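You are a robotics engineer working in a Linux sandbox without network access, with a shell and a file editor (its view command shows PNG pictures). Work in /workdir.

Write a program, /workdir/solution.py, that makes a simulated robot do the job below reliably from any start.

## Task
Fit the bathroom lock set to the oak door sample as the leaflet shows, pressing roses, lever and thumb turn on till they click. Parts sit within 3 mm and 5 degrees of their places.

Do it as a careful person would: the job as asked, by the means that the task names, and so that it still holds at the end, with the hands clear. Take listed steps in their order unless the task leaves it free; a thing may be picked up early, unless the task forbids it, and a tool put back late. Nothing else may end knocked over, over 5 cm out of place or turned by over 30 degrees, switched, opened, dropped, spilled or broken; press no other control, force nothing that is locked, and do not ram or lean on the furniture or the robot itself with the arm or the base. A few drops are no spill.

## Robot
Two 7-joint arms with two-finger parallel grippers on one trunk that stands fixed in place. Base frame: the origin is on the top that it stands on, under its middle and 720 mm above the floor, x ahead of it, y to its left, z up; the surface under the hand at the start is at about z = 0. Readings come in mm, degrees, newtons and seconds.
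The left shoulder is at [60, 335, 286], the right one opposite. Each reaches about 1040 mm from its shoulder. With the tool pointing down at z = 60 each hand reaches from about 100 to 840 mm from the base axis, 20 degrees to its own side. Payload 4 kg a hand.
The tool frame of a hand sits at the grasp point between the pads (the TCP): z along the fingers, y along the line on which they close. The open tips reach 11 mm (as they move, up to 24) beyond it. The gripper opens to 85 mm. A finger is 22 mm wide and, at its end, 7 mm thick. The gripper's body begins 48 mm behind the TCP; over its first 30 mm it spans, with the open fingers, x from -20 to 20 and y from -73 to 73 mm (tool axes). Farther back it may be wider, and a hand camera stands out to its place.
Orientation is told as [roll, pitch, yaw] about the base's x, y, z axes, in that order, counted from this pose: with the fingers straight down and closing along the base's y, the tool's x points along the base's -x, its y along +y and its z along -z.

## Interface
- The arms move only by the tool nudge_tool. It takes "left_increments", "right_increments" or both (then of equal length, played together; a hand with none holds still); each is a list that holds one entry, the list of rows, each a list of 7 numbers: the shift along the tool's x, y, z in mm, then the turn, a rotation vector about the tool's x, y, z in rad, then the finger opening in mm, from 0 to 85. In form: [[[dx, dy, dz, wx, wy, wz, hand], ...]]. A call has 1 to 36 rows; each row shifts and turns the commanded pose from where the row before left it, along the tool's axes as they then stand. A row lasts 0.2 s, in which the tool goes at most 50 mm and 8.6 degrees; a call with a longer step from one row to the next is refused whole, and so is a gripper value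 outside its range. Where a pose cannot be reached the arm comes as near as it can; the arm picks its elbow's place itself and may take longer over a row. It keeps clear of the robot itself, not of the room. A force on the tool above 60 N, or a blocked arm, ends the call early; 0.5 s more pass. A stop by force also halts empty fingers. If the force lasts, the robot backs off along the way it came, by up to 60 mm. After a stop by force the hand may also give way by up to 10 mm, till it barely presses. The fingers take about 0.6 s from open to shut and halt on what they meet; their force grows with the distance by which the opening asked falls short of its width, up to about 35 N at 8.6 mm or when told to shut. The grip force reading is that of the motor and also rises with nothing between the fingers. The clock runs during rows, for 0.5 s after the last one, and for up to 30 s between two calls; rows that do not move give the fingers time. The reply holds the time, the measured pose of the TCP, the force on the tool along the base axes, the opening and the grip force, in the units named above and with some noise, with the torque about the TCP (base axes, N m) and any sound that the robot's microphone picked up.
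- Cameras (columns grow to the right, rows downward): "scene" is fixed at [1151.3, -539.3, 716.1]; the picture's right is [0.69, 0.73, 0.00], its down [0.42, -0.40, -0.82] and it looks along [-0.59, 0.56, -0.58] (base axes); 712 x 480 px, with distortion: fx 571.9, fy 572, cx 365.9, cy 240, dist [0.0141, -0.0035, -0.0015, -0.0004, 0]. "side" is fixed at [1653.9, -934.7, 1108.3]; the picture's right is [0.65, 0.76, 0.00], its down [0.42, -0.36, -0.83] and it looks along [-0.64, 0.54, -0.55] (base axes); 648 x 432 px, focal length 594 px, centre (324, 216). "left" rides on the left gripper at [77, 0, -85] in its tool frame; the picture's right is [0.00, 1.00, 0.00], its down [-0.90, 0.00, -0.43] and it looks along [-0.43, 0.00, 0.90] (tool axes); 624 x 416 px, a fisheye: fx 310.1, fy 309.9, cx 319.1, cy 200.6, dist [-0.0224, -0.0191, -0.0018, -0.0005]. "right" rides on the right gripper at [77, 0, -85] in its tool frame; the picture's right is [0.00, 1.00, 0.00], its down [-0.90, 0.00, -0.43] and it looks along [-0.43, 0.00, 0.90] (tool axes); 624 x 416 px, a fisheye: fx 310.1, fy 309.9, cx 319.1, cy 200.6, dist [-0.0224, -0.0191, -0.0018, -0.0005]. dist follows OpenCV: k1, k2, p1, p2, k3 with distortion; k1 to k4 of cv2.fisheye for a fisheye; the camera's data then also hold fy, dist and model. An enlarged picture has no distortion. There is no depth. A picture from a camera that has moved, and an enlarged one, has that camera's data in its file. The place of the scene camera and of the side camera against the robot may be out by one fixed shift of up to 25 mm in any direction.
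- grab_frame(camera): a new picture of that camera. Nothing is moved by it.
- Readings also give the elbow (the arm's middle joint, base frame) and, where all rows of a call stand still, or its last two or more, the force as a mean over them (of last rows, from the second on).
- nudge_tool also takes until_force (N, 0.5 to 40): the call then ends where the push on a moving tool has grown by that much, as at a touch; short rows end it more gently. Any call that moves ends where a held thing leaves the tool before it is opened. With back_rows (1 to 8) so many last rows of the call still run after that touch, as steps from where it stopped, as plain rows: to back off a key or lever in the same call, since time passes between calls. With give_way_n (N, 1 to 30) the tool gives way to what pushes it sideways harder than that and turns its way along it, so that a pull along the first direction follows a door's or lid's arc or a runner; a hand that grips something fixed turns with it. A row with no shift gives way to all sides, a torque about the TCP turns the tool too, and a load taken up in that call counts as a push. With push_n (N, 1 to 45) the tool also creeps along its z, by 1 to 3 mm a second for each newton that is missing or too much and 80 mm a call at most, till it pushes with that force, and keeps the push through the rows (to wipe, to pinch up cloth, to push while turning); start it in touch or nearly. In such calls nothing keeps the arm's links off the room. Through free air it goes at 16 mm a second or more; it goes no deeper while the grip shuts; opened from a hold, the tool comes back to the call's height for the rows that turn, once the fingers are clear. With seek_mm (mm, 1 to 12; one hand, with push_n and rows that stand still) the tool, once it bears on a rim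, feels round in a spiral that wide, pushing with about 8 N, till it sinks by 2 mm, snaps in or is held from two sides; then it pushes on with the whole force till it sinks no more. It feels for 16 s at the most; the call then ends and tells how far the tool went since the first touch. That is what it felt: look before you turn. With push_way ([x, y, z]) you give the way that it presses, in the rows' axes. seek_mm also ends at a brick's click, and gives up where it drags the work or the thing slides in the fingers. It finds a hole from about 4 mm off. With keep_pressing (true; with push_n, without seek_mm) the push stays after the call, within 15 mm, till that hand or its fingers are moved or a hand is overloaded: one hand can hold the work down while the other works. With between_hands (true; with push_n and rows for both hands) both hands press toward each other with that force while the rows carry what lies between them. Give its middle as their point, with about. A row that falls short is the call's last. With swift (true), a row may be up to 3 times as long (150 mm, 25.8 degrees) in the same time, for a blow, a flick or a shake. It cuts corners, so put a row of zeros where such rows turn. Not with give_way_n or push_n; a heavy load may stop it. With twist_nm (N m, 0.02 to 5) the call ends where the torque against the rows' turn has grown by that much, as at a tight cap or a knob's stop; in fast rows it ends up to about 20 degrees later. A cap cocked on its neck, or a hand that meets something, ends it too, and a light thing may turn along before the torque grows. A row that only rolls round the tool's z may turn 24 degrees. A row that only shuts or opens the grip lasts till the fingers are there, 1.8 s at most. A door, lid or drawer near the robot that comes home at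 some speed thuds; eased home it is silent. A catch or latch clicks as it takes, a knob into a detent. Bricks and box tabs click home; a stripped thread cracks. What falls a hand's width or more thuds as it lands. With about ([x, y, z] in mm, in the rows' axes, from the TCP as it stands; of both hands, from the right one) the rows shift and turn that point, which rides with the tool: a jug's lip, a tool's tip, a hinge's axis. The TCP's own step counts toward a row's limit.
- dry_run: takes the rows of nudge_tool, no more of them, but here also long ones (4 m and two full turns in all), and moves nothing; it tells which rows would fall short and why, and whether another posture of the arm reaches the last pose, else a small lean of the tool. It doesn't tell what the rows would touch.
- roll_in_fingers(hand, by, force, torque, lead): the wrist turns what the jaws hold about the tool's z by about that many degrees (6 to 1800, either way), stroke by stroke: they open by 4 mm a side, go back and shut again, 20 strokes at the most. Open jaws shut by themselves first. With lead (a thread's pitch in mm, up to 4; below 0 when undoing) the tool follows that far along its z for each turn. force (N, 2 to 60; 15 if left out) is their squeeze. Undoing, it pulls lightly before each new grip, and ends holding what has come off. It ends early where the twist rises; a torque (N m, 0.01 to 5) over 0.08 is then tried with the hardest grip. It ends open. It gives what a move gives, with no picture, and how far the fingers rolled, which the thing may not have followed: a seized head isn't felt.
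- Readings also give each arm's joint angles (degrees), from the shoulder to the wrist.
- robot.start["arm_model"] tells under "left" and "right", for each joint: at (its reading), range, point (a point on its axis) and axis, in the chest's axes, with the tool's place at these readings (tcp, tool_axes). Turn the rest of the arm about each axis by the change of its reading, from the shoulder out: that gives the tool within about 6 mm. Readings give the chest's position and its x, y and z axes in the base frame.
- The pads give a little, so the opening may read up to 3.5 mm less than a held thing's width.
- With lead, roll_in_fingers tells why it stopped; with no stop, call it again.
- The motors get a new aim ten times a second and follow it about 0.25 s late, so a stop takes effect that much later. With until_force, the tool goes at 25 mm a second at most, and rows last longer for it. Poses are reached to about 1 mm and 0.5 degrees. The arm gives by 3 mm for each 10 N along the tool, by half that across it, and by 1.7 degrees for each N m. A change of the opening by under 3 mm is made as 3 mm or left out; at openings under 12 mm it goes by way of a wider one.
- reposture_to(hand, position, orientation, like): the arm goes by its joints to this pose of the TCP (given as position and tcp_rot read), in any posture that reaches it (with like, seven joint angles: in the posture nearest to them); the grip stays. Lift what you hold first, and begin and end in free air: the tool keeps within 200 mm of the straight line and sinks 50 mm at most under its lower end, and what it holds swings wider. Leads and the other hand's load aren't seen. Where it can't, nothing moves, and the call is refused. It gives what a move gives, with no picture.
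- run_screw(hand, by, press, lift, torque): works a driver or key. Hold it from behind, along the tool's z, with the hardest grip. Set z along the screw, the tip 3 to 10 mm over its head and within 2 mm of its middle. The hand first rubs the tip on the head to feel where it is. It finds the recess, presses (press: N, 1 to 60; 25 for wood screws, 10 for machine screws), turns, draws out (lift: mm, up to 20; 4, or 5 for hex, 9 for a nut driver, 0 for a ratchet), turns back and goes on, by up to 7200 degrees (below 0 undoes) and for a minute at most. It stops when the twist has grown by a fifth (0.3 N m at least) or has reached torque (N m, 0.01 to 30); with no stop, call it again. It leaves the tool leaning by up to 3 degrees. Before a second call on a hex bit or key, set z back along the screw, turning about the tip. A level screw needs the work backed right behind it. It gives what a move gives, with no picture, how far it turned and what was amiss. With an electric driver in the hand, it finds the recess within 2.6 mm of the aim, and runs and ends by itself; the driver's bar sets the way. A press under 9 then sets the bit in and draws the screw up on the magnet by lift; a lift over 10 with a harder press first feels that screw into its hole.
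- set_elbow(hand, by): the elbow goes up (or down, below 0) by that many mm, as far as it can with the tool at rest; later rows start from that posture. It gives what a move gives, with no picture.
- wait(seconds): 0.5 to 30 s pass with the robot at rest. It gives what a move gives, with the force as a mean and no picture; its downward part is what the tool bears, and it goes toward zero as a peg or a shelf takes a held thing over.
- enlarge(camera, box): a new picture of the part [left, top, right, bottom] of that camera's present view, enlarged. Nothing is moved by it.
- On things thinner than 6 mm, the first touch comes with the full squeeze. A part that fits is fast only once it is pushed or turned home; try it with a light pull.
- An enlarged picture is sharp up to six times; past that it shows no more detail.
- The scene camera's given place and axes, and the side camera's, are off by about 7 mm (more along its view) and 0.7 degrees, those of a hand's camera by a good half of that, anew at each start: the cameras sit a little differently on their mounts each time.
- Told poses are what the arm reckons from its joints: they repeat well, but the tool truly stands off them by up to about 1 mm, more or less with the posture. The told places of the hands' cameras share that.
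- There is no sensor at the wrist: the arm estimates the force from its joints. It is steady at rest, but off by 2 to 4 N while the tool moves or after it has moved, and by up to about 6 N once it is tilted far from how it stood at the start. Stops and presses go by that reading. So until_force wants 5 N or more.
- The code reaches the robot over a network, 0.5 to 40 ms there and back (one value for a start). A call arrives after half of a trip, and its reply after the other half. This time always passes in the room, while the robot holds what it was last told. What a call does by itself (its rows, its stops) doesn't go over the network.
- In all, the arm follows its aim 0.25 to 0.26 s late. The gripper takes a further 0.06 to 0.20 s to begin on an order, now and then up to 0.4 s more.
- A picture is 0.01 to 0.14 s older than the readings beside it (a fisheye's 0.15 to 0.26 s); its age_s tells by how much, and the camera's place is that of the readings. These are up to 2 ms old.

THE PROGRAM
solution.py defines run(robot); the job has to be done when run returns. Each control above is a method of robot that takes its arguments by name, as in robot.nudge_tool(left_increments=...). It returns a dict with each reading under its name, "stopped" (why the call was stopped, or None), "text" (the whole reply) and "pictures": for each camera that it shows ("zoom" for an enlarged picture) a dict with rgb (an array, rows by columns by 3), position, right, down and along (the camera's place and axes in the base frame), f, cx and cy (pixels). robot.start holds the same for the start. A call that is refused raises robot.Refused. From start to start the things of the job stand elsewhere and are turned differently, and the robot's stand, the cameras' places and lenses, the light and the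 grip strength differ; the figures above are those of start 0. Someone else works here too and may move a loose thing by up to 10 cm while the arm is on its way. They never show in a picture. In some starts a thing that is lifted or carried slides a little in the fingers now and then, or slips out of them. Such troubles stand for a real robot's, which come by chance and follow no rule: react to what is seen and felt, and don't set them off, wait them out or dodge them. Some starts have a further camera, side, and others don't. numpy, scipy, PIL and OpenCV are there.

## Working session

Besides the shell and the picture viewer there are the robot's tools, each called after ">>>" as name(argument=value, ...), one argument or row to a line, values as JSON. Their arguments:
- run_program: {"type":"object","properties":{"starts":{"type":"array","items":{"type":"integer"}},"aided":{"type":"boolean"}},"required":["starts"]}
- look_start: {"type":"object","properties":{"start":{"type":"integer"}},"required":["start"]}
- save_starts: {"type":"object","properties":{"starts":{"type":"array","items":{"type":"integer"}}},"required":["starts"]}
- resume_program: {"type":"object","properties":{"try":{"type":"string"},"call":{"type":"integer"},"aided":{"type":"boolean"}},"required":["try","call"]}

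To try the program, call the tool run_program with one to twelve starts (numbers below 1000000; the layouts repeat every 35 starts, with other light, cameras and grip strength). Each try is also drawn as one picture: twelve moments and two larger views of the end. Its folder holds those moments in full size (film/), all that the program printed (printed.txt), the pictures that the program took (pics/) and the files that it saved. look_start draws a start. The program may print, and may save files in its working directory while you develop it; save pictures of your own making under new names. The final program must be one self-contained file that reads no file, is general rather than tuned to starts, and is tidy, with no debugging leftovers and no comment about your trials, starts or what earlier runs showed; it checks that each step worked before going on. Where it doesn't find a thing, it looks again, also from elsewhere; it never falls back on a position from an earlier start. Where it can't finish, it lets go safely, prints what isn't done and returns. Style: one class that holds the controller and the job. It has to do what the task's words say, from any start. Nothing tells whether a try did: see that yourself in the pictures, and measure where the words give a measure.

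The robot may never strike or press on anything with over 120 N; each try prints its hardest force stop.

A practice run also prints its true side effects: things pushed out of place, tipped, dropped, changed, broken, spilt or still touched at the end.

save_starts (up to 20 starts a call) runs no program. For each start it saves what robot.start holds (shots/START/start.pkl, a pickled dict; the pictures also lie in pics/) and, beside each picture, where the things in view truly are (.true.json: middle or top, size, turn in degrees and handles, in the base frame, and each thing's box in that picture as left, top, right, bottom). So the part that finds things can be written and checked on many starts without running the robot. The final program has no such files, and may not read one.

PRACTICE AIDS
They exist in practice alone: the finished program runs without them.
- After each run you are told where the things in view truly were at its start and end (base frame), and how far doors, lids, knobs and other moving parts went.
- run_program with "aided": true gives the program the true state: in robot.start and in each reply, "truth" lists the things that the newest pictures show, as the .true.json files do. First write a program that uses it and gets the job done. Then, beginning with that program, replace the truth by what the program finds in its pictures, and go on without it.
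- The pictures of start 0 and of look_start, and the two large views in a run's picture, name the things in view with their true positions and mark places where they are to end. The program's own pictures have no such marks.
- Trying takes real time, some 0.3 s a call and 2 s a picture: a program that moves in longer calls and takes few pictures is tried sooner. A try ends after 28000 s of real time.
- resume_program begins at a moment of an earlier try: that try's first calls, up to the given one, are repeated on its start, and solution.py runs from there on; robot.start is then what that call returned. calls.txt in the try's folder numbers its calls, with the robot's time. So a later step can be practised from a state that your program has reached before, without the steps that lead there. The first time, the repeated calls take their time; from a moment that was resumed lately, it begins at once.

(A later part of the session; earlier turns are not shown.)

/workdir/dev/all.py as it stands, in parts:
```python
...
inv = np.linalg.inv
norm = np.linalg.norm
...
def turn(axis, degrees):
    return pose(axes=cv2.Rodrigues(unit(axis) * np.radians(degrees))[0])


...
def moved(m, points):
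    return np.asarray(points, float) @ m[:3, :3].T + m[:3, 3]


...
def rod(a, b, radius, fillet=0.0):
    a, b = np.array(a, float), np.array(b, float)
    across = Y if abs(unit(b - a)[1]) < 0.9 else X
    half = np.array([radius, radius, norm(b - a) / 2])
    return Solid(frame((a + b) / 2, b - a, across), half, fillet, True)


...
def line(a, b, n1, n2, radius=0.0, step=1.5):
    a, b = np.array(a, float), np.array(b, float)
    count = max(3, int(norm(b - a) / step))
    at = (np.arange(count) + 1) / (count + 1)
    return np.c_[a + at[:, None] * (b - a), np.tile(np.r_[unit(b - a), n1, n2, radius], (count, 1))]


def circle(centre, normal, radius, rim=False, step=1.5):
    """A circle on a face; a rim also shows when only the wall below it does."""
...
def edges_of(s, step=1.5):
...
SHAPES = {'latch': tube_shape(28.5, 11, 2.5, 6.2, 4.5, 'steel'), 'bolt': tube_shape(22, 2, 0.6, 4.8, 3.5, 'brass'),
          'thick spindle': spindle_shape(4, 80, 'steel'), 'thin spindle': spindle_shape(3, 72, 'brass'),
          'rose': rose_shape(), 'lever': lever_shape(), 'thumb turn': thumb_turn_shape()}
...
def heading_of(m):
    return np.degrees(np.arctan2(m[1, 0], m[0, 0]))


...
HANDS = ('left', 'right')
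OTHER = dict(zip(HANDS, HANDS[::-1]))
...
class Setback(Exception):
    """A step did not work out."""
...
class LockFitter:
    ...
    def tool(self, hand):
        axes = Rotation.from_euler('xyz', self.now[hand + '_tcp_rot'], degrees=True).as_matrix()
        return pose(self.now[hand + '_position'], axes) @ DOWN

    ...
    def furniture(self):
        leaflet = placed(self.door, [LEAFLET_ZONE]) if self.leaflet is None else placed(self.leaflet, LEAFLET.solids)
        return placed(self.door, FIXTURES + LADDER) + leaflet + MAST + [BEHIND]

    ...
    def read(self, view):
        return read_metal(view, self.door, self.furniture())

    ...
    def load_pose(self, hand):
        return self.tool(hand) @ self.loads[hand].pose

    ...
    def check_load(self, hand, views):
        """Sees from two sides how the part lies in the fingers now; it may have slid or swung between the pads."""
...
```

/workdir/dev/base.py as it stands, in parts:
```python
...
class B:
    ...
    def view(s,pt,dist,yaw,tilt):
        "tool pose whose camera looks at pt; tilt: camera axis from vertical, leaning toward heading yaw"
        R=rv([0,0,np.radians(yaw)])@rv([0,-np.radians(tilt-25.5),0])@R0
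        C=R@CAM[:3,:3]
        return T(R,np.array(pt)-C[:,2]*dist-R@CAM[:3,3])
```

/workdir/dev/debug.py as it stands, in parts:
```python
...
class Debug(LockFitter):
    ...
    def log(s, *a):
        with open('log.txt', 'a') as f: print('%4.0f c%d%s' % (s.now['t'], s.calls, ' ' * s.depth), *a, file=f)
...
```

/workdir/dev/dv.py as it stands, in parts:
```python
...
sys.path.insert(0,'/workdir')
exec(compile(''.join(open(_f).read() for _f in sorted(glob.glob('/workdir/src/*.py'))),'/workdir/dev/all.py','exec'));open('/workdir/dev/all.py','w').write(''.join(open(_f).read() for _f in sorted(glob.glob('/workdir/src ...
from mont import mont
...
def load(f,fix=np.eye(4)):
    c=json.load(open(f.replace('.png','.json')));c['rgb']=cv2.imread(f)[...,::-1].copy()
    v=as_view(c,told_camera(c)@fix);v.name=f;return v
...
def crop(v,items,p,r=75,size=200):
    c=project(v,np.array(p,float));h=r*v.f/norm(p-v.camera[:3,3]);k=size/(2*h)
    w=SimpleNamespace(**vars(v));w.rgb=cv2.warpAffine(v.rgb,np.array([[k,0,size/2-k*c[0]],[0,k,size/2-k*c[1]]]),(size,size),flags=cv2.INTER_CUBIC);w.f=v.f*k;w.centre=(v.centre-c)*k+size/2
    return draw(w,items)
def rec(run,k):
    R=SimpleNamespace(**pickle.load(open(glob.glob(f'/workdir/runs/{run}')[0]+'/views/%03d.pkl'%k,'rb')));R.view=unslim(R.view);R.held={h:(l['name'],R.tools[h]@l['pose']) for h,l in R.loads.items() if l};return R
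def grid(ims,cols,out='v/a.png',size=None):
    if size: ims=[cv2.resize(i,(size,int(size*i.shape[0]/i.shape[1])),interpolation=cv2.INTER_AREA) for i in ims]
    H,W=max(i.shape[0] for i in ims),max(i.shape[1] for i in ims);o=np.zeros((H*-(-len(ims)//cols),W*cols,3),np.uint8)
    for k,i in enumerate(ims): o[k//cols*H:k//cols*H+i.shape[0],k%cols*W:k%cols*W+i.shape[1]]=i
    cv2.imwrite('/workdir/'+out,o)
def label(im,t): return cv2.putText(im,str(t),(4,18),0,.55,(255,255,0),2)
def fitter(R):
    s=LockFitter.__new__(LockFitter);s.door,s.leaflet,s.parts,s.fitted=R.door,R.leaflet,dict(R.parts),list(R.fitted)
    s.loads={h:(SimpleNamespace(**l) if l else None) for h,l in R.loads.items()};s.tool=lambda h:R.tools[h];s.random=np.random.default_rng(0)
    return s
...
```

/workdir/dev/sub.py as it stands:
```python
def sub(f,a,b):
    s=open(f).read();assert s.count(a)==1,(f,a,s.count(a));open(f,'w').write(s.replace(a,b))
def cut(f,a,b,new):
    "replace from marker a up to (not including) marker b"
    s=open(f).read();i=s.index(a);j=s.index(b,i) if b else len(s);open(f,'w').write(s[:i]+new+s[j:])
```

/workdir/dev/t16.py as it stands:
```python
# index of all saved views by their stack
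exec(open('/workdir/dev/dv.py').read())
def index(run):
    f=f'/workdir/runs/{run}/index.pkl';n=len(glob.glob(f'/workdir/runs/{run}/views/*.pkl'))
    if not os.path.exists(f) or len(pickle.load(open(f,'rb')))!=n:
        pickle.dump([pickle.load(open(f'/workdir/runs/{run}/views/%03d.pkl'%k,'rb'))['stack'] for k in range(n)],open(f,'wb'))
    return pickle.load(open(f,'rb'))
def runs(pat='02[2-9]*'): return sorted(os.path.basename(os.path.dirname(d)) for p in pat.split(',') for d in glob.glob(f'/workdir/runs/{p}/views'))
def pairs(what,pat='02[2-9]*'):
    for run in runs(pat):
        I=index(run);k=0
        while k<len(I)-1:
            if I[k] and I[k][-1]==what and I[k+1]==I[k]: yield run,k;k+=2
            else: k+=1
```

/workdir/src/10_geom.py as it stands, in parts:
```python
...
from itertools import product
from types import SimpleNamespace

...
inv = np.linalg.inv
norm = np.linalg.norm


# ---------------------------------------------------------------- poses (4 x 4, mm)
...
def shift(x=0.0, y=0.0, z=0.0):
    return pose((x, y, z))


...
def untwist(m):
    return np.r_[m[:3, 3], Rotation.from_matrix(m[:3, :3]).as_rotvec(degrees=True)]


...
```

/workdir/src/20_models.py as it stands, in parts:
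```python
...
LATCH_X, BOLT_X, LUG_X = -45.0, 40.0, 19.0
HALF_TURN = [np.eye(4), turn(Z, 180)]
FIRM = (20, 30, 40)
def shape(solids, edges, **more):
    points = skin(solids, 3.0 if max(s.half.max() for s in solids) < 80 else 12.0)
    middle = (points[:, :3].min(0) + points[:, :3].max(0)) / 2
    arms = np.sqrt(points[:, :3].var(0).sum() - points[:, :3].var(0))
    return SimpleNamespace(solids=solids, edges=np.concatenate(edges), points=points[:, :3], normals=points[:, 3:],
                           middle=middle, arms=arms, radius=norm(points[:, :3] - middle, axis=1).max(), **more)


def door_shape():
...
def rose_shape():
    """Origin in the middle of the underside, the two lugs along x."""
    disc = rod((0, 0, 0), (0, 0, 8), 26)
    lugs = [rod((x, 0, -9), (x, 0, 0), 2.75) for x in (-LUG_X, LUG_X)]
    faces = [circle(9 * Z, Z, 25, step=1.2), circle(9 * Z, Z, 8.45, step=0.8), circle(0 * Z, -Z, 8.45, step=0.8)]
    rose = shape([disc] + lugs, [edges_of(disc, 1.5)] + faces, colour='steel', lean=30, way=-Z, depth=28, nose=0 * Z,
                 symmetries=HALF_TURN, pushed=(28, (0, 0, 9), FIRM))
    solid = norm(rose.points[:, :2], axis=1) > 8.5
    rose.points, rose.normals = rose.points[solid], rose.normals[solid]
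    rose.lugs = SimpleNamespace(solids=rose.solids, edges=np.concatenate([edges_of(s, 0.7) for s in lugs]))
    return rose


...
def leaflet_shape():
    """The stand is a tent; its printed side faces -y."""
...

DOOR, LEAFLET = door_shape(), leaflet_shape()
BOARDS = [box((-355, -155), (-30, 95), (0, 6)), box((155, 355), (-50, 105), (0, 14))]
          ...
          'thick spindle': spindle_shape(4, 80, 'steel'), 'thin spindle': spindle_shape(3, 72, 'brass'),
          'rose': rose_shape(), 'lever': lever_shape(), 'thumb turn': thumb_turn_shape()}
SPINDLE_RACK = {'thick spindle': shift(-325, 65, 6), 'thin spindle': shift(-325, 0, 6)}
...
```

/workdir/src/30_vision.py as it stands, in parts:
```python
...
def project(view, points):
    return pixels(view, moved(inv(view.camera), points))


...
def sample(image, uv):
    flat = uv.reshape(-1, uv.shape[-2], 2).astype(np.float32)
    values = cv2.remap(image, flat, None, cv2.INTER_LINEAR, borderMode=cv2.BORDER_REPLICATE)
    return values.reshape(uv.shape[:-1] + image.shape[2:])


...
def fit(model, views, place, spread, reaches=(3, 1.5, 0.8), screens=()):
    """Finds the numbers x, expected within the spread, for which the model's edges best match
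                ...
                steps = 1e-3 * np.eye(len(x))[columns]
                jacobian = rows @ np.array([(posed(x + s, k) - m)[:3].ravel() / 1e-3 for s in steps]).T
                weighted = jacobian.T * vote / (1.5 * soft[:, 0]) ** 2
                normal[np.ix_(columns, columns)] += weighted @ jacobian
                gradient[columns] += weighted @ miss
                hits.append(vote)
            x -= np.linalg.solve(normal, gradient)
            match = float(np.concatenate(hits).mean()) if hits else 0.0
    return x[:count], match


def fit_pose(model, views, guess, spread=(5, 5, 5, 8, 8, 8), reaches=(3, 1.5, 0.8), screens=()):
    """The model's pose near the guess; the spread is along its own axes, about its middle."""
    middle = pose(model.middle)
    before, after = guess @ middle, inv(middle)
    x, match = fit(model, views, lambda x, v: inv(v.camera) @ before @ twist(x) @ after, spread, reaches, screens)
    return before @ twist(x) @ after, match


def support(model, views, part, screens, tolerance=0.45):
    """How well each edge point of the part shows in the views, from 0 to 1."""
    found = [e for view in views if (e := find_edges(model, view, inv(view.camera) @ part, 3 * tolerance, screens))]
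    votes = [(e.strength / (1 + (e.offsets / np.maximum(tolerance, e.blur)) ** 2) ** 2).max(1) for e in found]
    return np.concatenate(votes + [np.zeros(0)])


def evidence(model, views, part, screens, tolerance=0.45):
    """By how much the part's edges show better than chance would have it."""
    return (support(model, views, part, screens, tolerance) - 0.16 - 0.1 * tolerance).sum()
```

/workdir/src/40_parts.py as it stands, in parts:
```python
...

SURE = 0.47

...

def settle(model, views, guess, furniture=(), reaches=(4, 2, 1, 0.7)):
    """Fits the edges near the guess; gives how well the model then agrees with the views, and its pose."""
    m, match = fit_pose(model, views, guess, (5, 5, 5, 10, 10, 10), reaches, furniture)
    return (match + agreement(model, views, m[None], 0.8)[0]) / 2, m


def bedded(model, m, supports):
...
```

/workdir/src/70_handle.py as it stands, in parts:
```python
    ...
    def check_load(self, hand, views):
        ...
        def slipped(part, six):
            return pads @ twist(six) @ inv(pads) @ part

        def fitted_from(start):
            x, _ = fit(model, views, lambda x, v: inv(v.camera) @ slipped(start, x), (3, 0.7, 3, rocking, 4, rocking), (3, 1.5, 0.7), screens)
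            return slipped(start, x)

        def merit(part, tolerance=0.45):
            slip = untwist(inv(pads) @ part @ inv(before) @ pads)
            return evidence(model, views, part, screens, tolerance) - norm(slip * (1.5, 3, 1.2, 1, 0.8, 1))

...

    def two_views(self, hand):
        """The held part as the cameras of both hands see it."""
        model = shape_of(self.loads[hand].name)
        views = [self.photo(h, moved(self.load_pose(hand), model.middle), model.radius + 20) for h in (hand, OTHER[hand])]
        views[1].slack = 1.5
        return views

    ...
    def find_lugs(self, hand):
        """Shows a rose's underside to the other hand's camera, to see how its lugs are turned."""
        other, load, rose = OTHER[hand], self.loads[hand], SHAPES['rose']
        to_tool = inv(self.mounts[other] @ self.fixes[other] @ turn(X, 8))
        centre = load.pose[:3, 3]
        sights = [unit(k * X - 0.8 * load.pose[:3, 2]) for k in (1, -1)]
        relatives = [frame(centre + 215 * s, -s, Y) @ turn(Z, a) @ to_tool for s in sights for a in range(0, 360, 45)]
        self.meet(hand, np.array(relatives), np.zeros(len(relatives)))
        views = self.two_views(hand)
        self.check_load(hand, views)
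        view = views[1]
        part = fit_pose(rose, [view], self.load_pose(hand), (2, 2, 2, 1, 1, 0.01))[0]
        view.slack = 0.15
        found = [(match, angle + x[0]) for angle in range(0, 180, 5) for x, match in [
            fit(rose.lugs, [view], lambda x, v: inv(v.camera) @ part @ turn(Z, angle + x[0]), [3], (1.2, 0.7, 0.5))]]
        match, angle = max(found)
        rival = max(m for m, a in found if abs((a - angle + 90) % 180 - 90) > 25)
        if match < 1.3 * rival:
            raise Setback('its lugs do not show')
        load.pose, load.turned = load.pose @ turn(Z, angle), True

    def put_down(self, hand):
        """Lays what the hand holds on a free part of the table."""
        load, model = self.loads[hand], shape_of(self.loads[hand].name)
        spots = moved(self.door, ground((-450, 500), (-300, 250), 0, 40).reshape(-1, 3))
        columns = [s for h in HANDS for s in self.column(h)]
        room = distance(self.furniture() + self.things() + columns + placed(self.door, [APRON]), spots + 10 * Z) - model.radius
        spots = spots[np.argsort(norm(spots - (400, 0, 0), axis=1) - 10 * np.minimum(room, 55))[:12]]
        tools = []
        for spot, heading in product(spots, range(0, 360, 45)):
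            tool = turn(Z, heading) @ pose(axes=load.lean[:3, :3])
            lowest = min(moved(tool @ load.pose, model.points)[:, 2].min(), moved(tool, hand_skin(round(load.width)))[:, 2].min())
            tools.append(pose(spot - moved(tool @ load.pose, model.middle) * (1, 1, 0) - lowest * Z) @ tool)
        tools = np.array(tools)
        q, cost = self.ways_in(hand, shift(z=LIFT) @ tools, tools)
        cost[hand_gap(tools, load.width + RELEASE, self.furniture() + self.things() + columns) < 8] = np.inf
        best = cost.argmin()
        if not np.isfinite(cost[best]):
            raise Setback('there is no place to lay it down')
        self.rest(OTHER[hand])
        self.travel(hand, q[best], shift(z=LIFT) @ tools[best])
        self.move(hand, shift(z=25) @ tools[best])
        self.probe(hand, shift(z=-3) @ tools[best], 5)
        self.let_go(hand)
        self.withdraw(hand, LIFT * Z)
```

```bash
cd /workdir && cat > dev/t17.py <<'EOF'
exec(open('/workdir/dev/t16.py').read())
rose=SHAPES['rose']
def cases(pat='02[2-9]*'):
  for run,k in pairs('find_lugs',pat):
    A,B=rec(run,k),rec(run,k+1);hand=[h for h in HANDS if B.loads[h]][0];s=fitter(B);s.gap=lambda h:51
    l=s.loads[hand];l.flat=True
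    s.check_load(hand,[A.view,B.view]);part=s.load_pose(hand);true=None
    I=index(run)
    if len(I)>k+5 and I[k+5][-1]=='align':
        C=rec(run,k+5);m=C.held[hand][1];ts=[t for t in C.view.truth if t['name']=='door rose' and norm(m[:3,3]-t['centre'])<4]
        if ts:
            tm=inv(C.tools[hand])@turn(Z,ts[0]['yaw']);x=(inv(l.pose)@tm)[:3,0];true=np.degrees(np.arctan2(x[1],x[0]))%180
            x=(inv(l.pose)@inv(C.tools[hand])@m)[:3,0];old=np.degrees(np.arctan2(x[1],x[0]))%180
    yield run,k,A.view,B.view,part,true,(old if true is not None else None)
if __name__=='__main__' and len(sys.argv)>1:
    ims=[];out=[]
    for c in cases():
        run,k,a,v,part,true,old=c;out.append(c)
        print(run,k,true,old)
        if true is not None: ims.append(label(crop(v,[(rose.lugs,part@turn(Z,true))],part[:3,3],33,400),run[4:]+':%d'%k))
    grid(ims,4)
EOF
export OMP_NUM_THREADS=1 OPENBLAS_NUM_THREADS=1; python dev/t17.py 1
```

```text
022_start12 85 59.86330925169285 59.785000872518495
022_start12 98 11.826082841094944 10.915873198193664
022_start5 59 14.789573980414787 13.601822749390843
022_start5 72 140.12295486708337 140.04119237089446
022_start7 112 122.23354674557118 120.30723905477329
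022_start7 125 68.16275480638318 72.00826397891825
023_start1 48 165.7008527766042 160.69839451738738
023_start1 57 50.299384487352484 49.350130688569536
023_start3 48 124.1957725444497 124.16298035161232
023_start3 57 137.10552008002944 134.22604647080925
023_start9 63 None None
023_start9 87 None None
023_start9 89 None None
023_start9 94 None None
023_start9 96 None None
023_start9 123 None None
023_start9 125 None NoneTraceback (most recent call last):
  File "/workdir/dev/t17.py", line 17, in <module>
    for c in cases():
             ~~~~~^^
  File "/workdir/dev/t17.py", line 7, in cases
    s.check_load(hand,[A.view,B.view]);part=s.load_pose(hand);true=None
    ~~~~~~~~~~~~^^^^^^^^^^^^^^^^^^^^^^
  File "/workdir/dev/all.py", line 1737, in check_load
    raise Setback('it does not show in the fingers')
Setback: it does not show in the fingers
```

View /workdir/v/a.png

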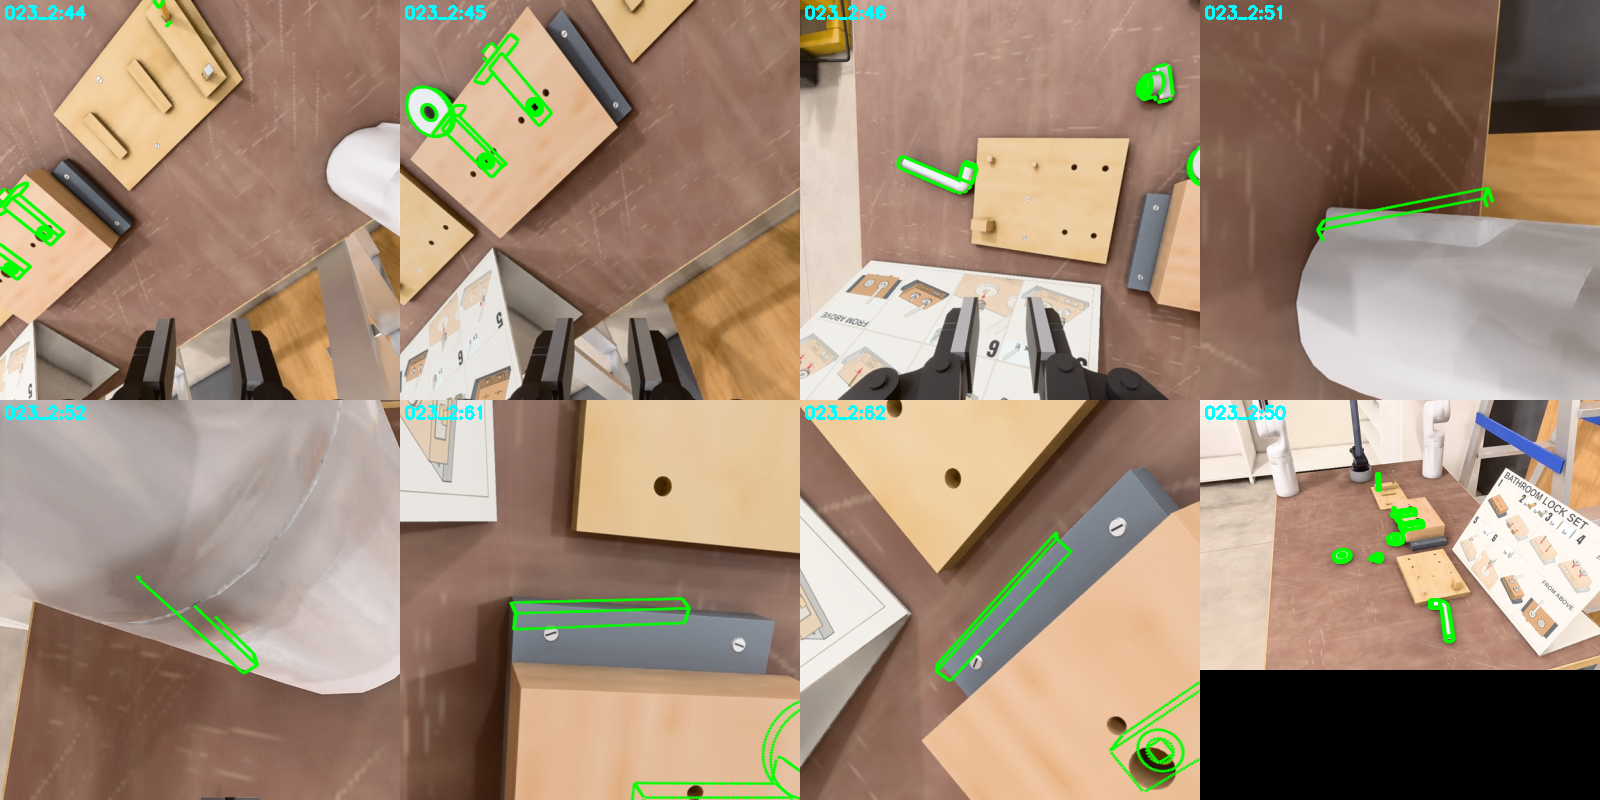

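```bash
cd /workdir && cat > /tmp/e.py <<'EOF'
exec(open('dev/sub.py').read())
sub('src/30_vision.py',"""    be off by its slack. Returns x and how well the edges matched (0 to 1).\"\"\"""","""    be off by its slack. Returns x, followed by each view's shift, and how well the edges matched (0 to 1).\"\"\"""")
sub('src/30_vision.py',"    return x[:count], match\n","""    return x, match


def shifted(views, shifts):
    \"\"\"The views with the shifts that a fit has found for them.\"\"\"
    return [SimpleNamespace(**{**vars(v), 'camera': v.camera @ shift(-x, -y)}) for v, (x, y) in zip(views, shifts.reshape(-1, 2))]
""")
cut('src/70_handle.py',"        def fitted_from(start):","    def two_views","""        def merit(part, seen, tolerance):
            slip = untwist(inv(pads) @ part @ inv(before) @ pads)
            return evidence(model, seen, part, screens, tolerance) - norm(slip * (1.5, 3, 1.2, 1, 0.8, 1))

        def fitted_from(start):
            x, _ = fit(model, views, lambda x, v: inv(v.camera) @ slipped(start, x), (3, 0.7, 3, rocking, 4, rocking), (3, 1.5, 0.7), screens)
            part, seen = slipped(start, x), shifted(views, x[6:])
            return merit(part, seen, 0.45), part, seen

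        guesses = [slipped(before, six) for six in self.random.laplace(0, (3, 0, 4, 0, 7, 0), (180, 6))]
        best = max(map(fitted_from, [before] + sorted(guesses, key=lambda m: -merit(m, views, 1.6))[:6]), key=first)
        for six in self.random.normal(0, (1.5, 0, 2, 0, 2.5, 0), (7, 6)):
            best = max(best, fitted_from(slipped(best[1], six)), key=first)
        score, part, seen = best
        if min(support(model, [view], part, screens).sum() for view in seen) < 8 or score < 5:
            raise Setback('it does not show in the fingers')
        load.pose = inv(self.tool(hand)) @ part

""")
sub('src/10_geom.py',"from types import","from operator import itemgetter\nfrom types import")
sub('src/10_geom.py',"norm = np.linalg.norm\n","norm = np.linalg.norm\nfirst = itemgetter(0)\n")
import re,glob
for f in glob.glob('src/*.py'):
    s=open(f).read();t=re.sub(r'key=lambda (\w+): \1\[0\]','key=first',s)
    if t!=s: open(f,'w').write(t)
EOF
python /tmp/e.py; grep -n '\bfirst\b' src/*.py | grep -v 'key=first\|first rose\|"""'; export OMP_NUM_THREADS=1 OPENBLAS_NUM_THREADS=1
```

```text
src/10_geom.py:15:first = itemgetter(0)
src/50_robot.py:166:                first, second = linked(start, via), linked(via, goal)
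src/50_robot.py:167:                if first and second:
src/50_robot.py:169:                from_start += [via] * bool(first)
src/65_parts.py:56:        first = self.nearest_hand(point)
src/65_parts.py:57:        for hand in (first, OTHER[first]):
src/70_handle.py:10:        first, cost = self.postures(hand, stages[0], other)
src/70_handle.py:11:        q = first
src/70_handle.py:15:        return first, cost + 0.5 * strain(self.chains[hand], q)
```

```bash
cd /workdir && sed -i 's/^first = itemgetter(0)/rating = itemgetter(0)/; s/key=first/key=rating/g' src/*.py && export OMP_NUM_THREADS=1 OPENBLAS_NUM_THREADS=1; python dev/t17.py 1 | tail -4
```

```text
023_start9 96 None None
023_start9 123 None None
023_start9 125 None None
023_start9 136 166.2985688636471 163.4951155222859
```

View /workdir/v/a.png

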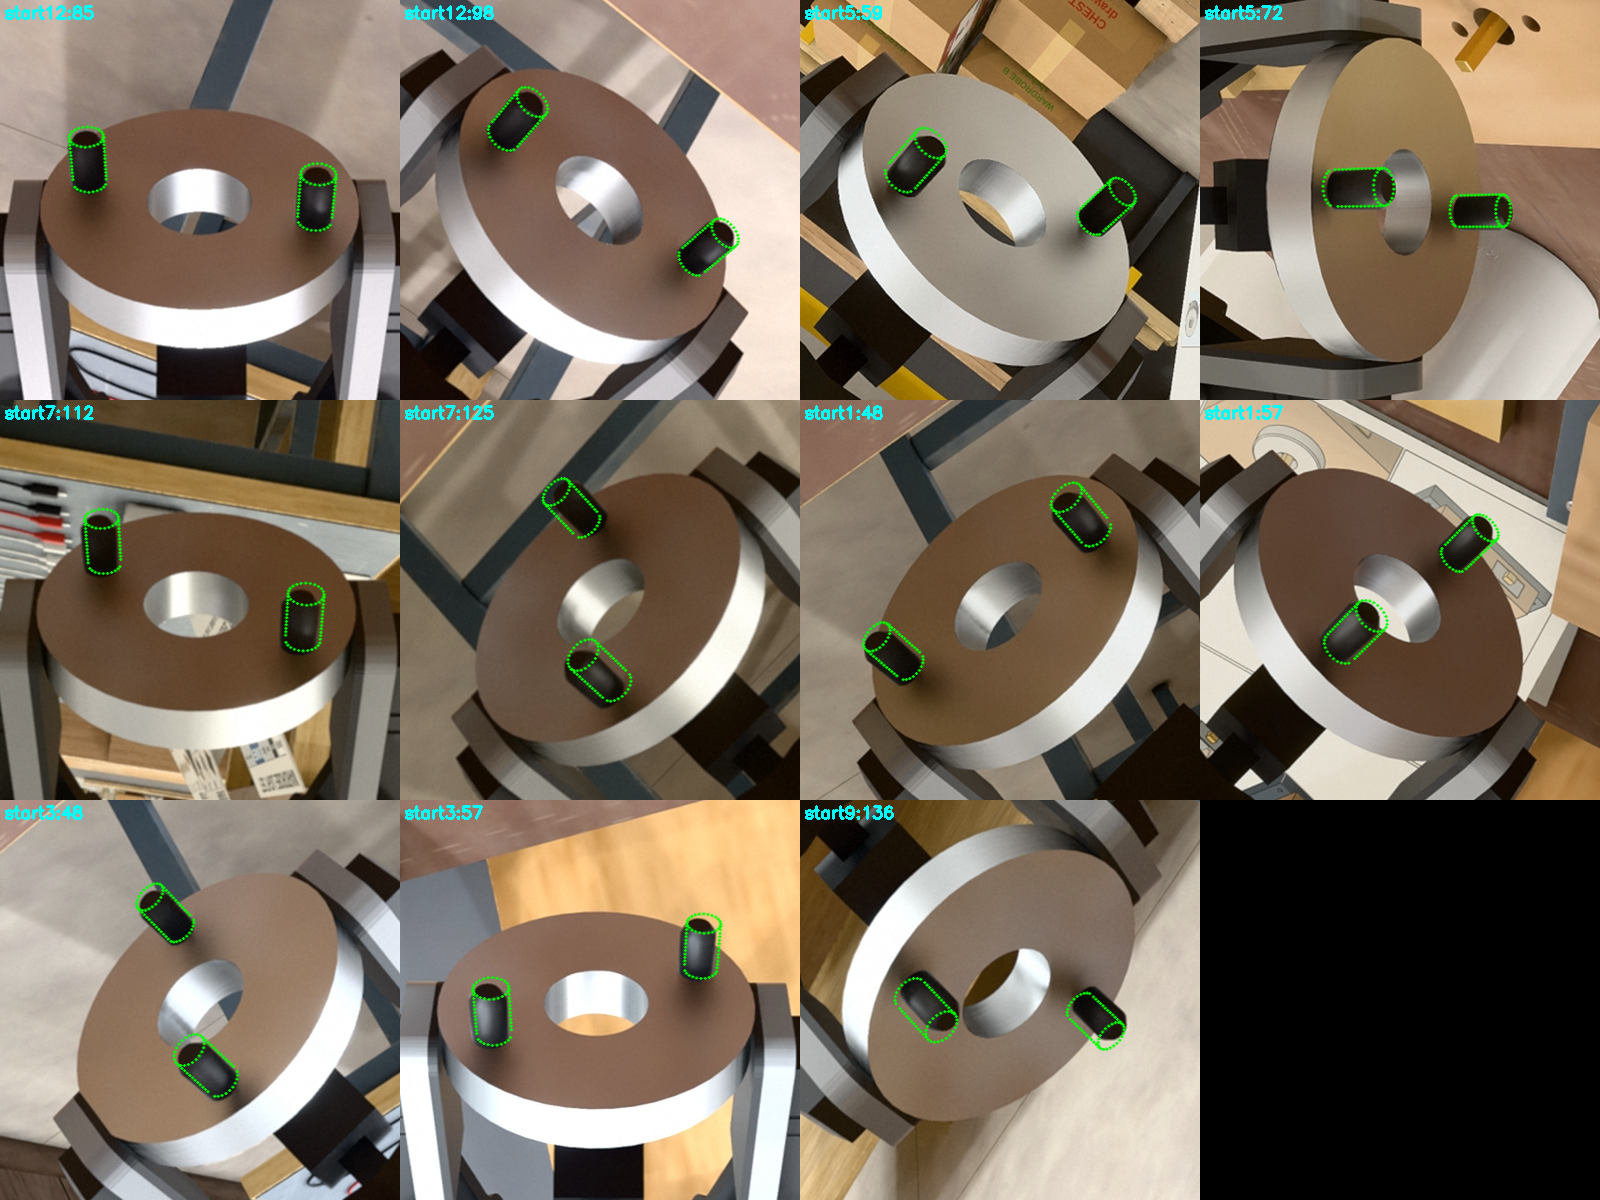

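```bash
cd /workdir && cat > dev/t18.py <<'EOF'
exec(open('/workdir/dev/t17.py').read().split("if __name__")[0])
if not os.path.exists('/tmp/lugs.pkl'):
    pickle.dump([(r,k,p,t,o) for r,k,a,v,p,t,o in cases()],open('/tmp/lugs.pkl','wb'))
C=[(r,k,rec(r,k+1).view,p,t,o) for r,k,p,t,o in pickle.load(open('/tmp/lugs.pkl','rb'))]
def make(d):
    disc=rod((0,0,0),(0,0,8),26);lugs=[rod((x,0,-d.L),(x,0,0),d.r) for x in(-19,19)]
    E=[edges_of(disc,1.5),circle(0*Z,-Z,8.45,step=.8)]
    for x in(-19,19):
        E+=[line((x,0,-d.L),(x,0,0),0*Z,0*Z,d.r,d.L/16.5),circle(np.array([x,0,0.]),-Z,d.r,step=d.r*2*np.pi/24.5),circle(np.array([x,0,-d.T]),-Z,d.t,step=d.t*2*np.pi/20.5)]
    return mk([disc]+lugs,E)
EOF
cat > /tmp/a.py <<'EOF'
exec(open('/workdir/dev/t18.py').read())
ims=[]
for r,k,v,p,t,o in C[:10:3]:
    v.slack=1.5;m=fit_pose(rose,[v],p@turn(Z,t),(2,2,2,1,1,2))[0]
    for x in(-19,19):
        q=moved(m,(x,0,-4));ims.append(crop(v,[(make(SimpleNamespace(L=6.5,r=2.9,T=8.5,t=1.9)),m)],q,8,350));ims.append(crop(v,[],q,8,350))
grid(ims,4)
EOF
export OMP_NUM_THREADS=1 OPENBLAS_NUM_THREADS=1; python /tmp/a.py
```

```text
(no output)
```

View /workdir/v/a.png

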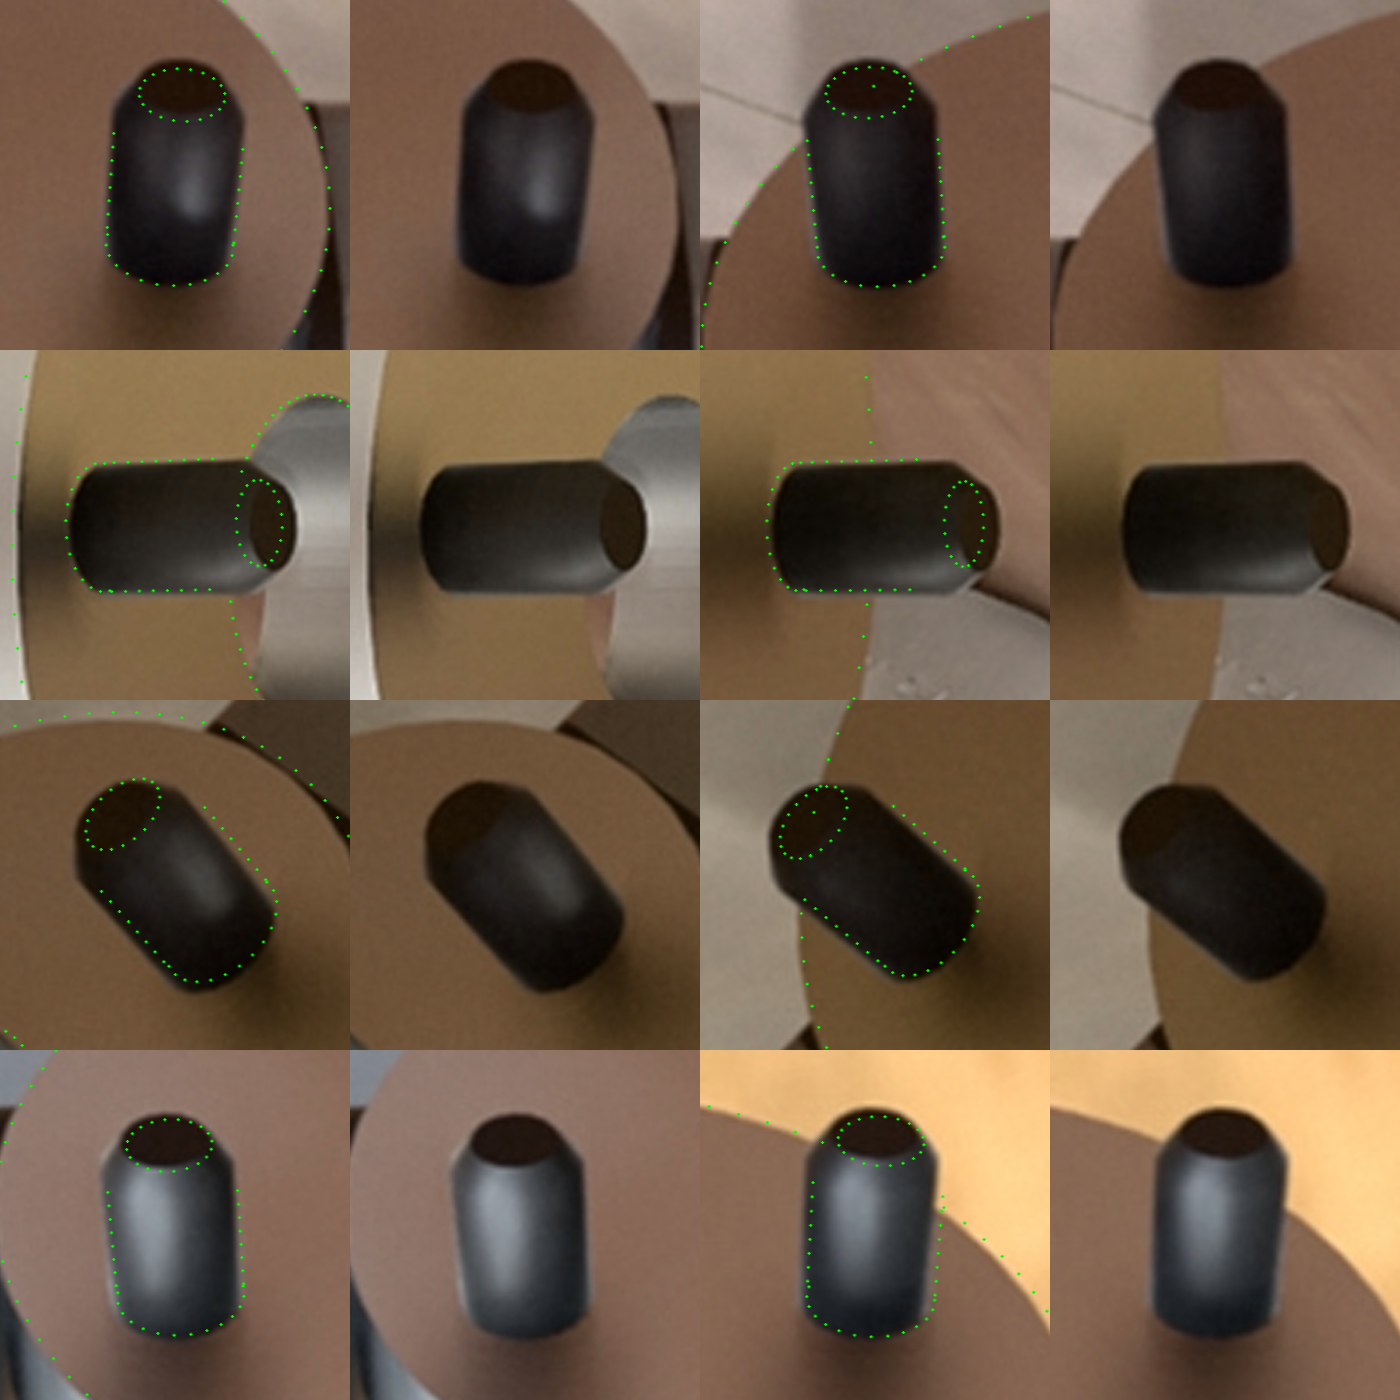

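```bash
cd /workdir && cat > /tmp/e.py <<'EOF'
exec(open('dev/sub.py').read())
cut('src/20_models.py',"    lugs = [rod((x, 0, -9)","    solid = norm(rose","""    lugs = [rod((x, 0, -length), (x, 0, 0), r) for x in (-LUG_X, LUG_X) for length, r in ((7.5, 2.9), (9, 2))]
    lug_edges = [edge for x in (-LUG_X, LUG_X) for edge in (
        line((x, 0, -7.5), (x, 0, 0), 0 * Z, 0 * Z, 2.9, 0.4), circle(x * X, -Z, 2.9, step=0.7), circle(x * X - 9 * Z, -Z, 2, step=0.6))]
    faces = [circle(9 * Z, Z, 25, step=1.2), circle(9 * Z, Z, 8.45, step=0.8), circle(0 * Z, -Z, 8.45, step=0.8)]
    rose = shape([disc] + lugs, [edges_of(disc, 1.5)] + faces, colour='steel', lean=30, way=-Z, depth=28, nose=0 * Z,
                 symmetries=HALF_TURN, pushed=(28, (0, 0, 9), FIRM))
""")
sub('src/20_models.py',"edges=np.concatenate([edges_of(s, 0.7) for s in lugs]))","edges=np.concatenate(lug_edges), middle=0 * Z)")
sub('src/20_models.py',"""DOOR, LEAFLET = door_shape(), leaflet_shape()""","""DOOR, LEAFLET, ROSE = door_shape(), leaflet_shape(), rose_shape()""")
sub('src/20_models.py',"'rose': rose_shape(),","'rose': ROSE,")
sub('src/65_parts.py',"SHAPES['rose']","ROSE")
sub('src/40_parts.py',"def settle(model","""def onto_lugs(views, rose):
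    \"\"\"The rose's pose turned so that its lugs lie on the darkest two spots of its underside, and how dark these are.\"\"\"
    angles = np.radians(np.arange(0, 360, 2))
    rings = np.array([np.c_[r * np.cos(angles), r * np.sin(angles), z + 0 * angles] for r in (18, 19, 20) for z in (-1, -3, -5)])
    facing = [view for view in views if moved(inv(rose), view.camera[:3, 3])[2] < -60]
    shades = [np.log(sample(view.rgb, project(view, moved(rose, rings))).max(2) + 8.0).mean(0) for view in facing]
    dark = np.mean([np.median(shade) - shade for shade in shades] or [0 * angles], 0)
    dark = np.mean([np.roll(dark, k) for k in range(-2, 3)], 0).reshape(2, -1)
    pairs = (dark.min(0) + dark.mean(0)) / 2
    return rose @ turn(Z, 2 * pairs.argmax()), pairs.max()


def true_side(views, rose):
    \"\"\"A lying rose is upside down if its lugs show.\"\"\"
    over = shift(z=9) @ turn(X, 180)
    upright = rose if rose[2, 2] > 0 else rose @ over
    flipped, dark = onto_lugs(views, upright @ over)
    return flipped if dark > LUG_DARKNESS else upright


def settle(model""")
sub('src/40_parts.py',"SURE = 0.47","SURE, LUG_DARKNESS = 0.47, 0.3")
EOF
python /tmp/e.py; cat > /tmp/a.py <<'EOF'
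exec(open('/workdir/dev/t18.py').read())
for r,k,v,p,t,o in C:
    v.slack=1.5;part=fit_pose(ROSE,[v],p,(2,2,2,1,1,.01))[0]
    m,dark=onto_lugs([v],part);v.slack=.1
    ang=lambda m:(heading_of(inv(p)@m)-(t or 0)+90)%180-90
    f,match=fit_pose(ROSE.lugs,[v],m,(1,1,1,.3,.3,4),(2,1.2,.7,.5))
    print(r,k,'dark %.2f'%dark,'first %.1f fit %.1f m%.2f'%(ang(m),ang(f),match),'old %.1f'%(o-t) if t else '',f[:3,3]-m[:3,3])
print('locate views')
for r,k in pairs('locate'):
    A,B=rec(r,k),rec(r,k+1);n=[n for n,m in A.parts.items() if n.endswith('rose') and norm(moved(m,ROSE.middle)-A.point)<.1]
    if n:
        s=fitter(A);vs=[s.read(A.view),s.read(B.view)];sc,m=settle(ROSE,vs,A.parts[n[0]],s.furniture());over=shift(z=9)@turn(X,180);up=m if m[2,2]>0 else m@over
        print(r,k,'sc %.2f'%sc,'zz %.2f z %.1f'%(m[2,2],m[2,3]),'dark %.2f'%onto_lugs(vs,up@over)[1])
EOF
export OMP_NUM_THREADS=1 OPENBLAS_NUM_THREADS=1; python /tmp/a.py
```

```text
022_start12 85 dark 1.22 first 8.1 fit -0.1 m0.48 old -0.1 [-0.04 -0.38 -0.11]
022_start12 98 dark 1.30 first -7.8 fit -0.7 m0.48 old -0.9 [ 0.05 -0.37 -0.23]
022_start5 59 dark 1.57 first -6.8 fit -1.1 m0.61 old -1.2 [ 0.21 -0.21  0.  ]
022_start5 72 dark 1.20 first 1.9 fit 0.1 m0.56 old -0.1 [-0.37  0.11 -0.12]
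022_start7 112 dark 1.13 first 5.8 fit 0.4 m0.43 old -1.9 [-0.18 -0.47  0.17]
022_start7 125 dark 0.89 first 7.8 fit 4.3 m0.45 old 3.8 [-0.15 -0.4  -0.07]
023_start1 48 dark 1.21 first 8.3 fit 0.5 m0.58 old -5.0 [-0.36 -0.36  0.08]
023_start1 57 dark 0.57 first -2.3 fit 0.2 m0.47 old -0.9 [ 0.26  0.09 -0.07]
023_start3 48 dark 0.97 first -4.2 fit 0.1 m0.47 old -0.0 [-0.25 -0.44 -0.01]
023_start3 57 dark 0.52 first -11.1 fit -10.2 m0.10 old -2.9 [ 0.64 -0.07 -0.14]
023_start9 63 dark 0.82 first -72.0 fit -73.5 m0.25  [-0.18 -0.23 -0.44]
023_start9 87 dark 0.02 first 86.0 fit 85.0 m0.02  [-0.23  0.52  0.56]
023_start9 89 dark 0.01 first 14.0 fit 14.8 m0.02  [0.02 0.06 0.34]
023_start9 94 dark 0.05 first 46.0 fit 45.3 m0.03  [-0.11  0.1   0.39]
023_start9 96 dark 0.01 first -32.0 fit -31.5 m0.03  [0.45 0.15 0.  ]
023_start9 123 dark 0.81 first -68.0 fit -61.0 m0.45  [ 0.27  0.43 -0.27]
023_start9 125 dark 0.70 first -70.0 fit -70.6 m0.06  [ 0.5  -0.01 -0.26]
023_start9 136 dark 1.18 first 3.7 fit 0.0 m0.46 old -2.8 [-0.22 -0.54 -0.3 ]
locate views
022_start12 70 sc 0.87 zz 1.00 z 9.5 dark 0.01
022_start12 82 sc 0.76 zz -0.94 z 16.5 dark -0.00
022_start12 95 sc 0.82 zz -1.00 z 17.1 dark -0.00
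022_start5 56 sc 0.97 zz 1.00 z 10.6 dark 0.01
022_start5 69 sc 0.95 zz 1.00 z 9.9 dark 0.02
022_start7 109 sc 0.82 zz 1.00 z 9.2 dark -0.00
022_start7 122 sc 0.76 zz -1.00 z 17.1 dark 0.00
023_start1 45 sc 0.86 zz 1.00 z 9.5 dark 0.01
023_start1 54 sc 0.94 zz 1.00 z 14.7 dark -0.00
023_start3 45 sc 0.84 zz 1.00 z 9.1 dark 0.00
023_start3 54 sc 0.83 zz 1.00 z 9.1 dark 0.05
023_start9 60 sc 0.84 zz -1.00 z 16.6 dark 0.00
023_start9 72 sc 0.83 zz -1.00 z 17.0 dark 0.00
023_start9 82 sc 0.82 zz -1.00 z 17.1 dark 0.00
023_start9 91 sc 0.65 zz 1.00 z 2.0 dark 1.60
023_start9 105 sc 0.90 zz -1.00 z 9.5 dark 1.33
023_start9 115 sc 0.65 zz -0.78 z 89.6 dark 0.91
023_start9 118 sc 0.93 zz -1.00 z 10.2 dark 1.36
023_start9 131 sc 0.28 zz -0.80 z 21.5 dark 0.30
```

```bash
cd /workdir && cat > /tmp/e.py <<'EOF'
exec(open('dev/sub.py').read())
sub('src/40_parts.py',"SURE, LUG_DARKNESS = 0.47, 0.3","SURE, LUG_DARKNESS = 0.47, 0.25")
sub('src/40_parts.py',"""reaches, furniture)
    return (match""","""reaches, furniture)
    if model is ROSE:
        m, match = fit_pose(model, views, true_side(views, m), (2, 2, 2, 3, 3, 0.1), reaches[1:], furniture)
    return (match""")
cut('src/70_handle.py',"        view = views[1]\n","    def put_down","""        view = views[1]
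        part = fit_pose(ROSE, [view], self.load_pose(hand), (2, 2, 2, 1, 1, 0.01))[0]
        rough, dark = onto_lugs([view], part)
        view.slack = 0.1
        lugs, match = max((fit_pose(ROSE.lugs, [view], rough @ turn(Z, a), (1, 1, 1, 0.3, 0.3, 4), (2, 1.2, 0.7, 0.5))
                           for a in range(-12, 13, 4)), key=itemgetter(1))
        if dark < LUG_DARKNESS or match < 0.2:
            raise Setback('its lugs do not show')
        load.pose, load.turned = load.pose @ turn(Z, heading_of(inv(part) @ lugs)), True

""")
sub('src/70_handle.py',"other, load, rose = OTHER[hand], self.loads[hand], SHAPES['rose']","other, load = OTHER[hand], self.loads[hand]")
EOF
python /tmp/e.py; python - <<'EOF'
s=open('/tmp/a.py').read()
s=s.replace("f,match=fit_pose(ROSE.lugs,[v],m,(1,1,1,.3,.3,4),(2,1.2,.7,.5))","f,match=max((fit_pose(ROSE.lugs,[v],m@turn(Z,a),(1,1,1,.3,.3,4),(2,1.2,.7,.5)) for a in range(-12,13,4)),key=itemgetter(1))")
open('/tmp/a.py','w').write(s)
EOF
export OMP_NUM_THREADS=1 OPENBLAS_NUM_THREADS=1; python /tmp/a.py | cut -c1-75
```

```text
022_start12 85 dark 1.22 first 8.1 fit -0.3 m0.49 old -0.1 [-0.05 -0.44 -0.
022_start12 98 dark 1.30 first -7.8 fit -0.6 m0.49 old -0.9 [ 0.06 -0.43 -0
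022_start5 59 dark 1.57 first -6.8 fit -1.0 m0.61 old -1.2 [ 0.21 -0.29 -0.
022_start5 72 dark 1.20 first 1.9 fit 0.1 m0.56 old -0.1 [-0.37  0.1  -0.12
022_start7 112 dark 1.13 first 5.8 fit 0.2 m0.44 old -1.9 [-0.16 -0.68  0.1
022_start7 125 dark 0.89 first 7.8 fit 4.3 m0.45 old 3.8 [-0.15 -0.4  -0.07
023_start1 48 dark 1.21 first 8.3 fit 0.3 m0.58 old -5.0 [-0.37 -0.43  0.05
023_start1 57 dark 0.57 first -2.3 fit 0.2 m0.47 old -0.9 [ 0.26  0.1  -0.0
023_start3 48 dark 0.97 first -4.2 fit 0.1 m0.47 old -0.0 [-0.25 -0.47 -0.0
023_start3 57 dark 0.52 first -11.1 fit -0.5 m0.44 old -2.9 [ 0.31  0.27 -0
023_start9 63 dark 0.82 first -72.0 fit -77.2 m0.43  [-0.78 -0.26  0.34]
023_start9 87 dark 0.02 first 86.0 fit 77.4 m0.03  [-0.06  0.2   0.2 ]
023_start9 89 dark 0.01 first 14.0 fit 14.8 m0.02  [0.02 0.06 0.34]
023_start9 94 dark 0.05 first 46.0 fit 48.3 m0.03  [ 0.03 -0.18 -0.67]
023_start9 96 dark 0.01 first -32.0 fit -29.2 m0.03  [0.12 0.19 0.15]
023_start9 123 dark 0.81 first -68.0 fit -61.0 m0.45  [ 0.25  0.45 -0.3 ]
023_start9 125 dark 0.70 first -70.0 fit -61.1 m0.45  [ 0.39  0.4  -0.23]
023_start9 136 dark 1.18 first 3.7 fit 0.0 m0.46 old -2.8 [-0.21 -0.56 -0.3
locate views
022_start12 70 sc 0.86 zz 1.00 z 9.6 dark 0.01
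022_start12 82 sc 0.80 zz 0.94 z 10.0 dark -0.00
022_start12 95 sc 0.87 zz 1.00 z 9.5 dark -0.00
022_start5 56 sc 0.97 zz 1.00 z 10.6 dark 0.01
022_start5 69 sc 0.95 zz 1.00 z 10.1 dark 0.02
022_start7 109 sc 0.81 zz 1.00 z 9.7 dark 0.00
022_start7 122 sc 0.82 zz 1.00 z 9.9 dark 0.01
023_start1 45 sc 0.88 zz 1.00 z 9.8 dark 0.01
023_start1 54 sc 0.94 zz 1.00 z 14.7 dark -0.00
023_start3 45 sc 0.88 zz 1.00 z 9.5 dark 0.01
023_start3 54 sc 0.84 zz 1.00 z 9.8 dark 0.05
023_start9 60 sc 0.83 zz 1.00 z 9.7 dark 0.00
023_start9 72 sc 0.87 zz 1.00 z 9.8 dark 0.00
023_start9 82 sc 0.85 zz 1.00 z 10.4 dark 0.01
023_start9 91 sc 0.92 zz -1.00 z 10.3 dark 1.68
023_start9 105 sc 0.91 zz -1.00 z 10.4 dark 1.27
023_start9 115 sc 0.67 zz -0.77 z 89.4 dark 0.93
023_start9 118 sc 0.96 zz -1.00 z 10.6 dark 1.35
023_start9 131 sc 0.29 zz -0.81 z 22.0 dark 0.33
```

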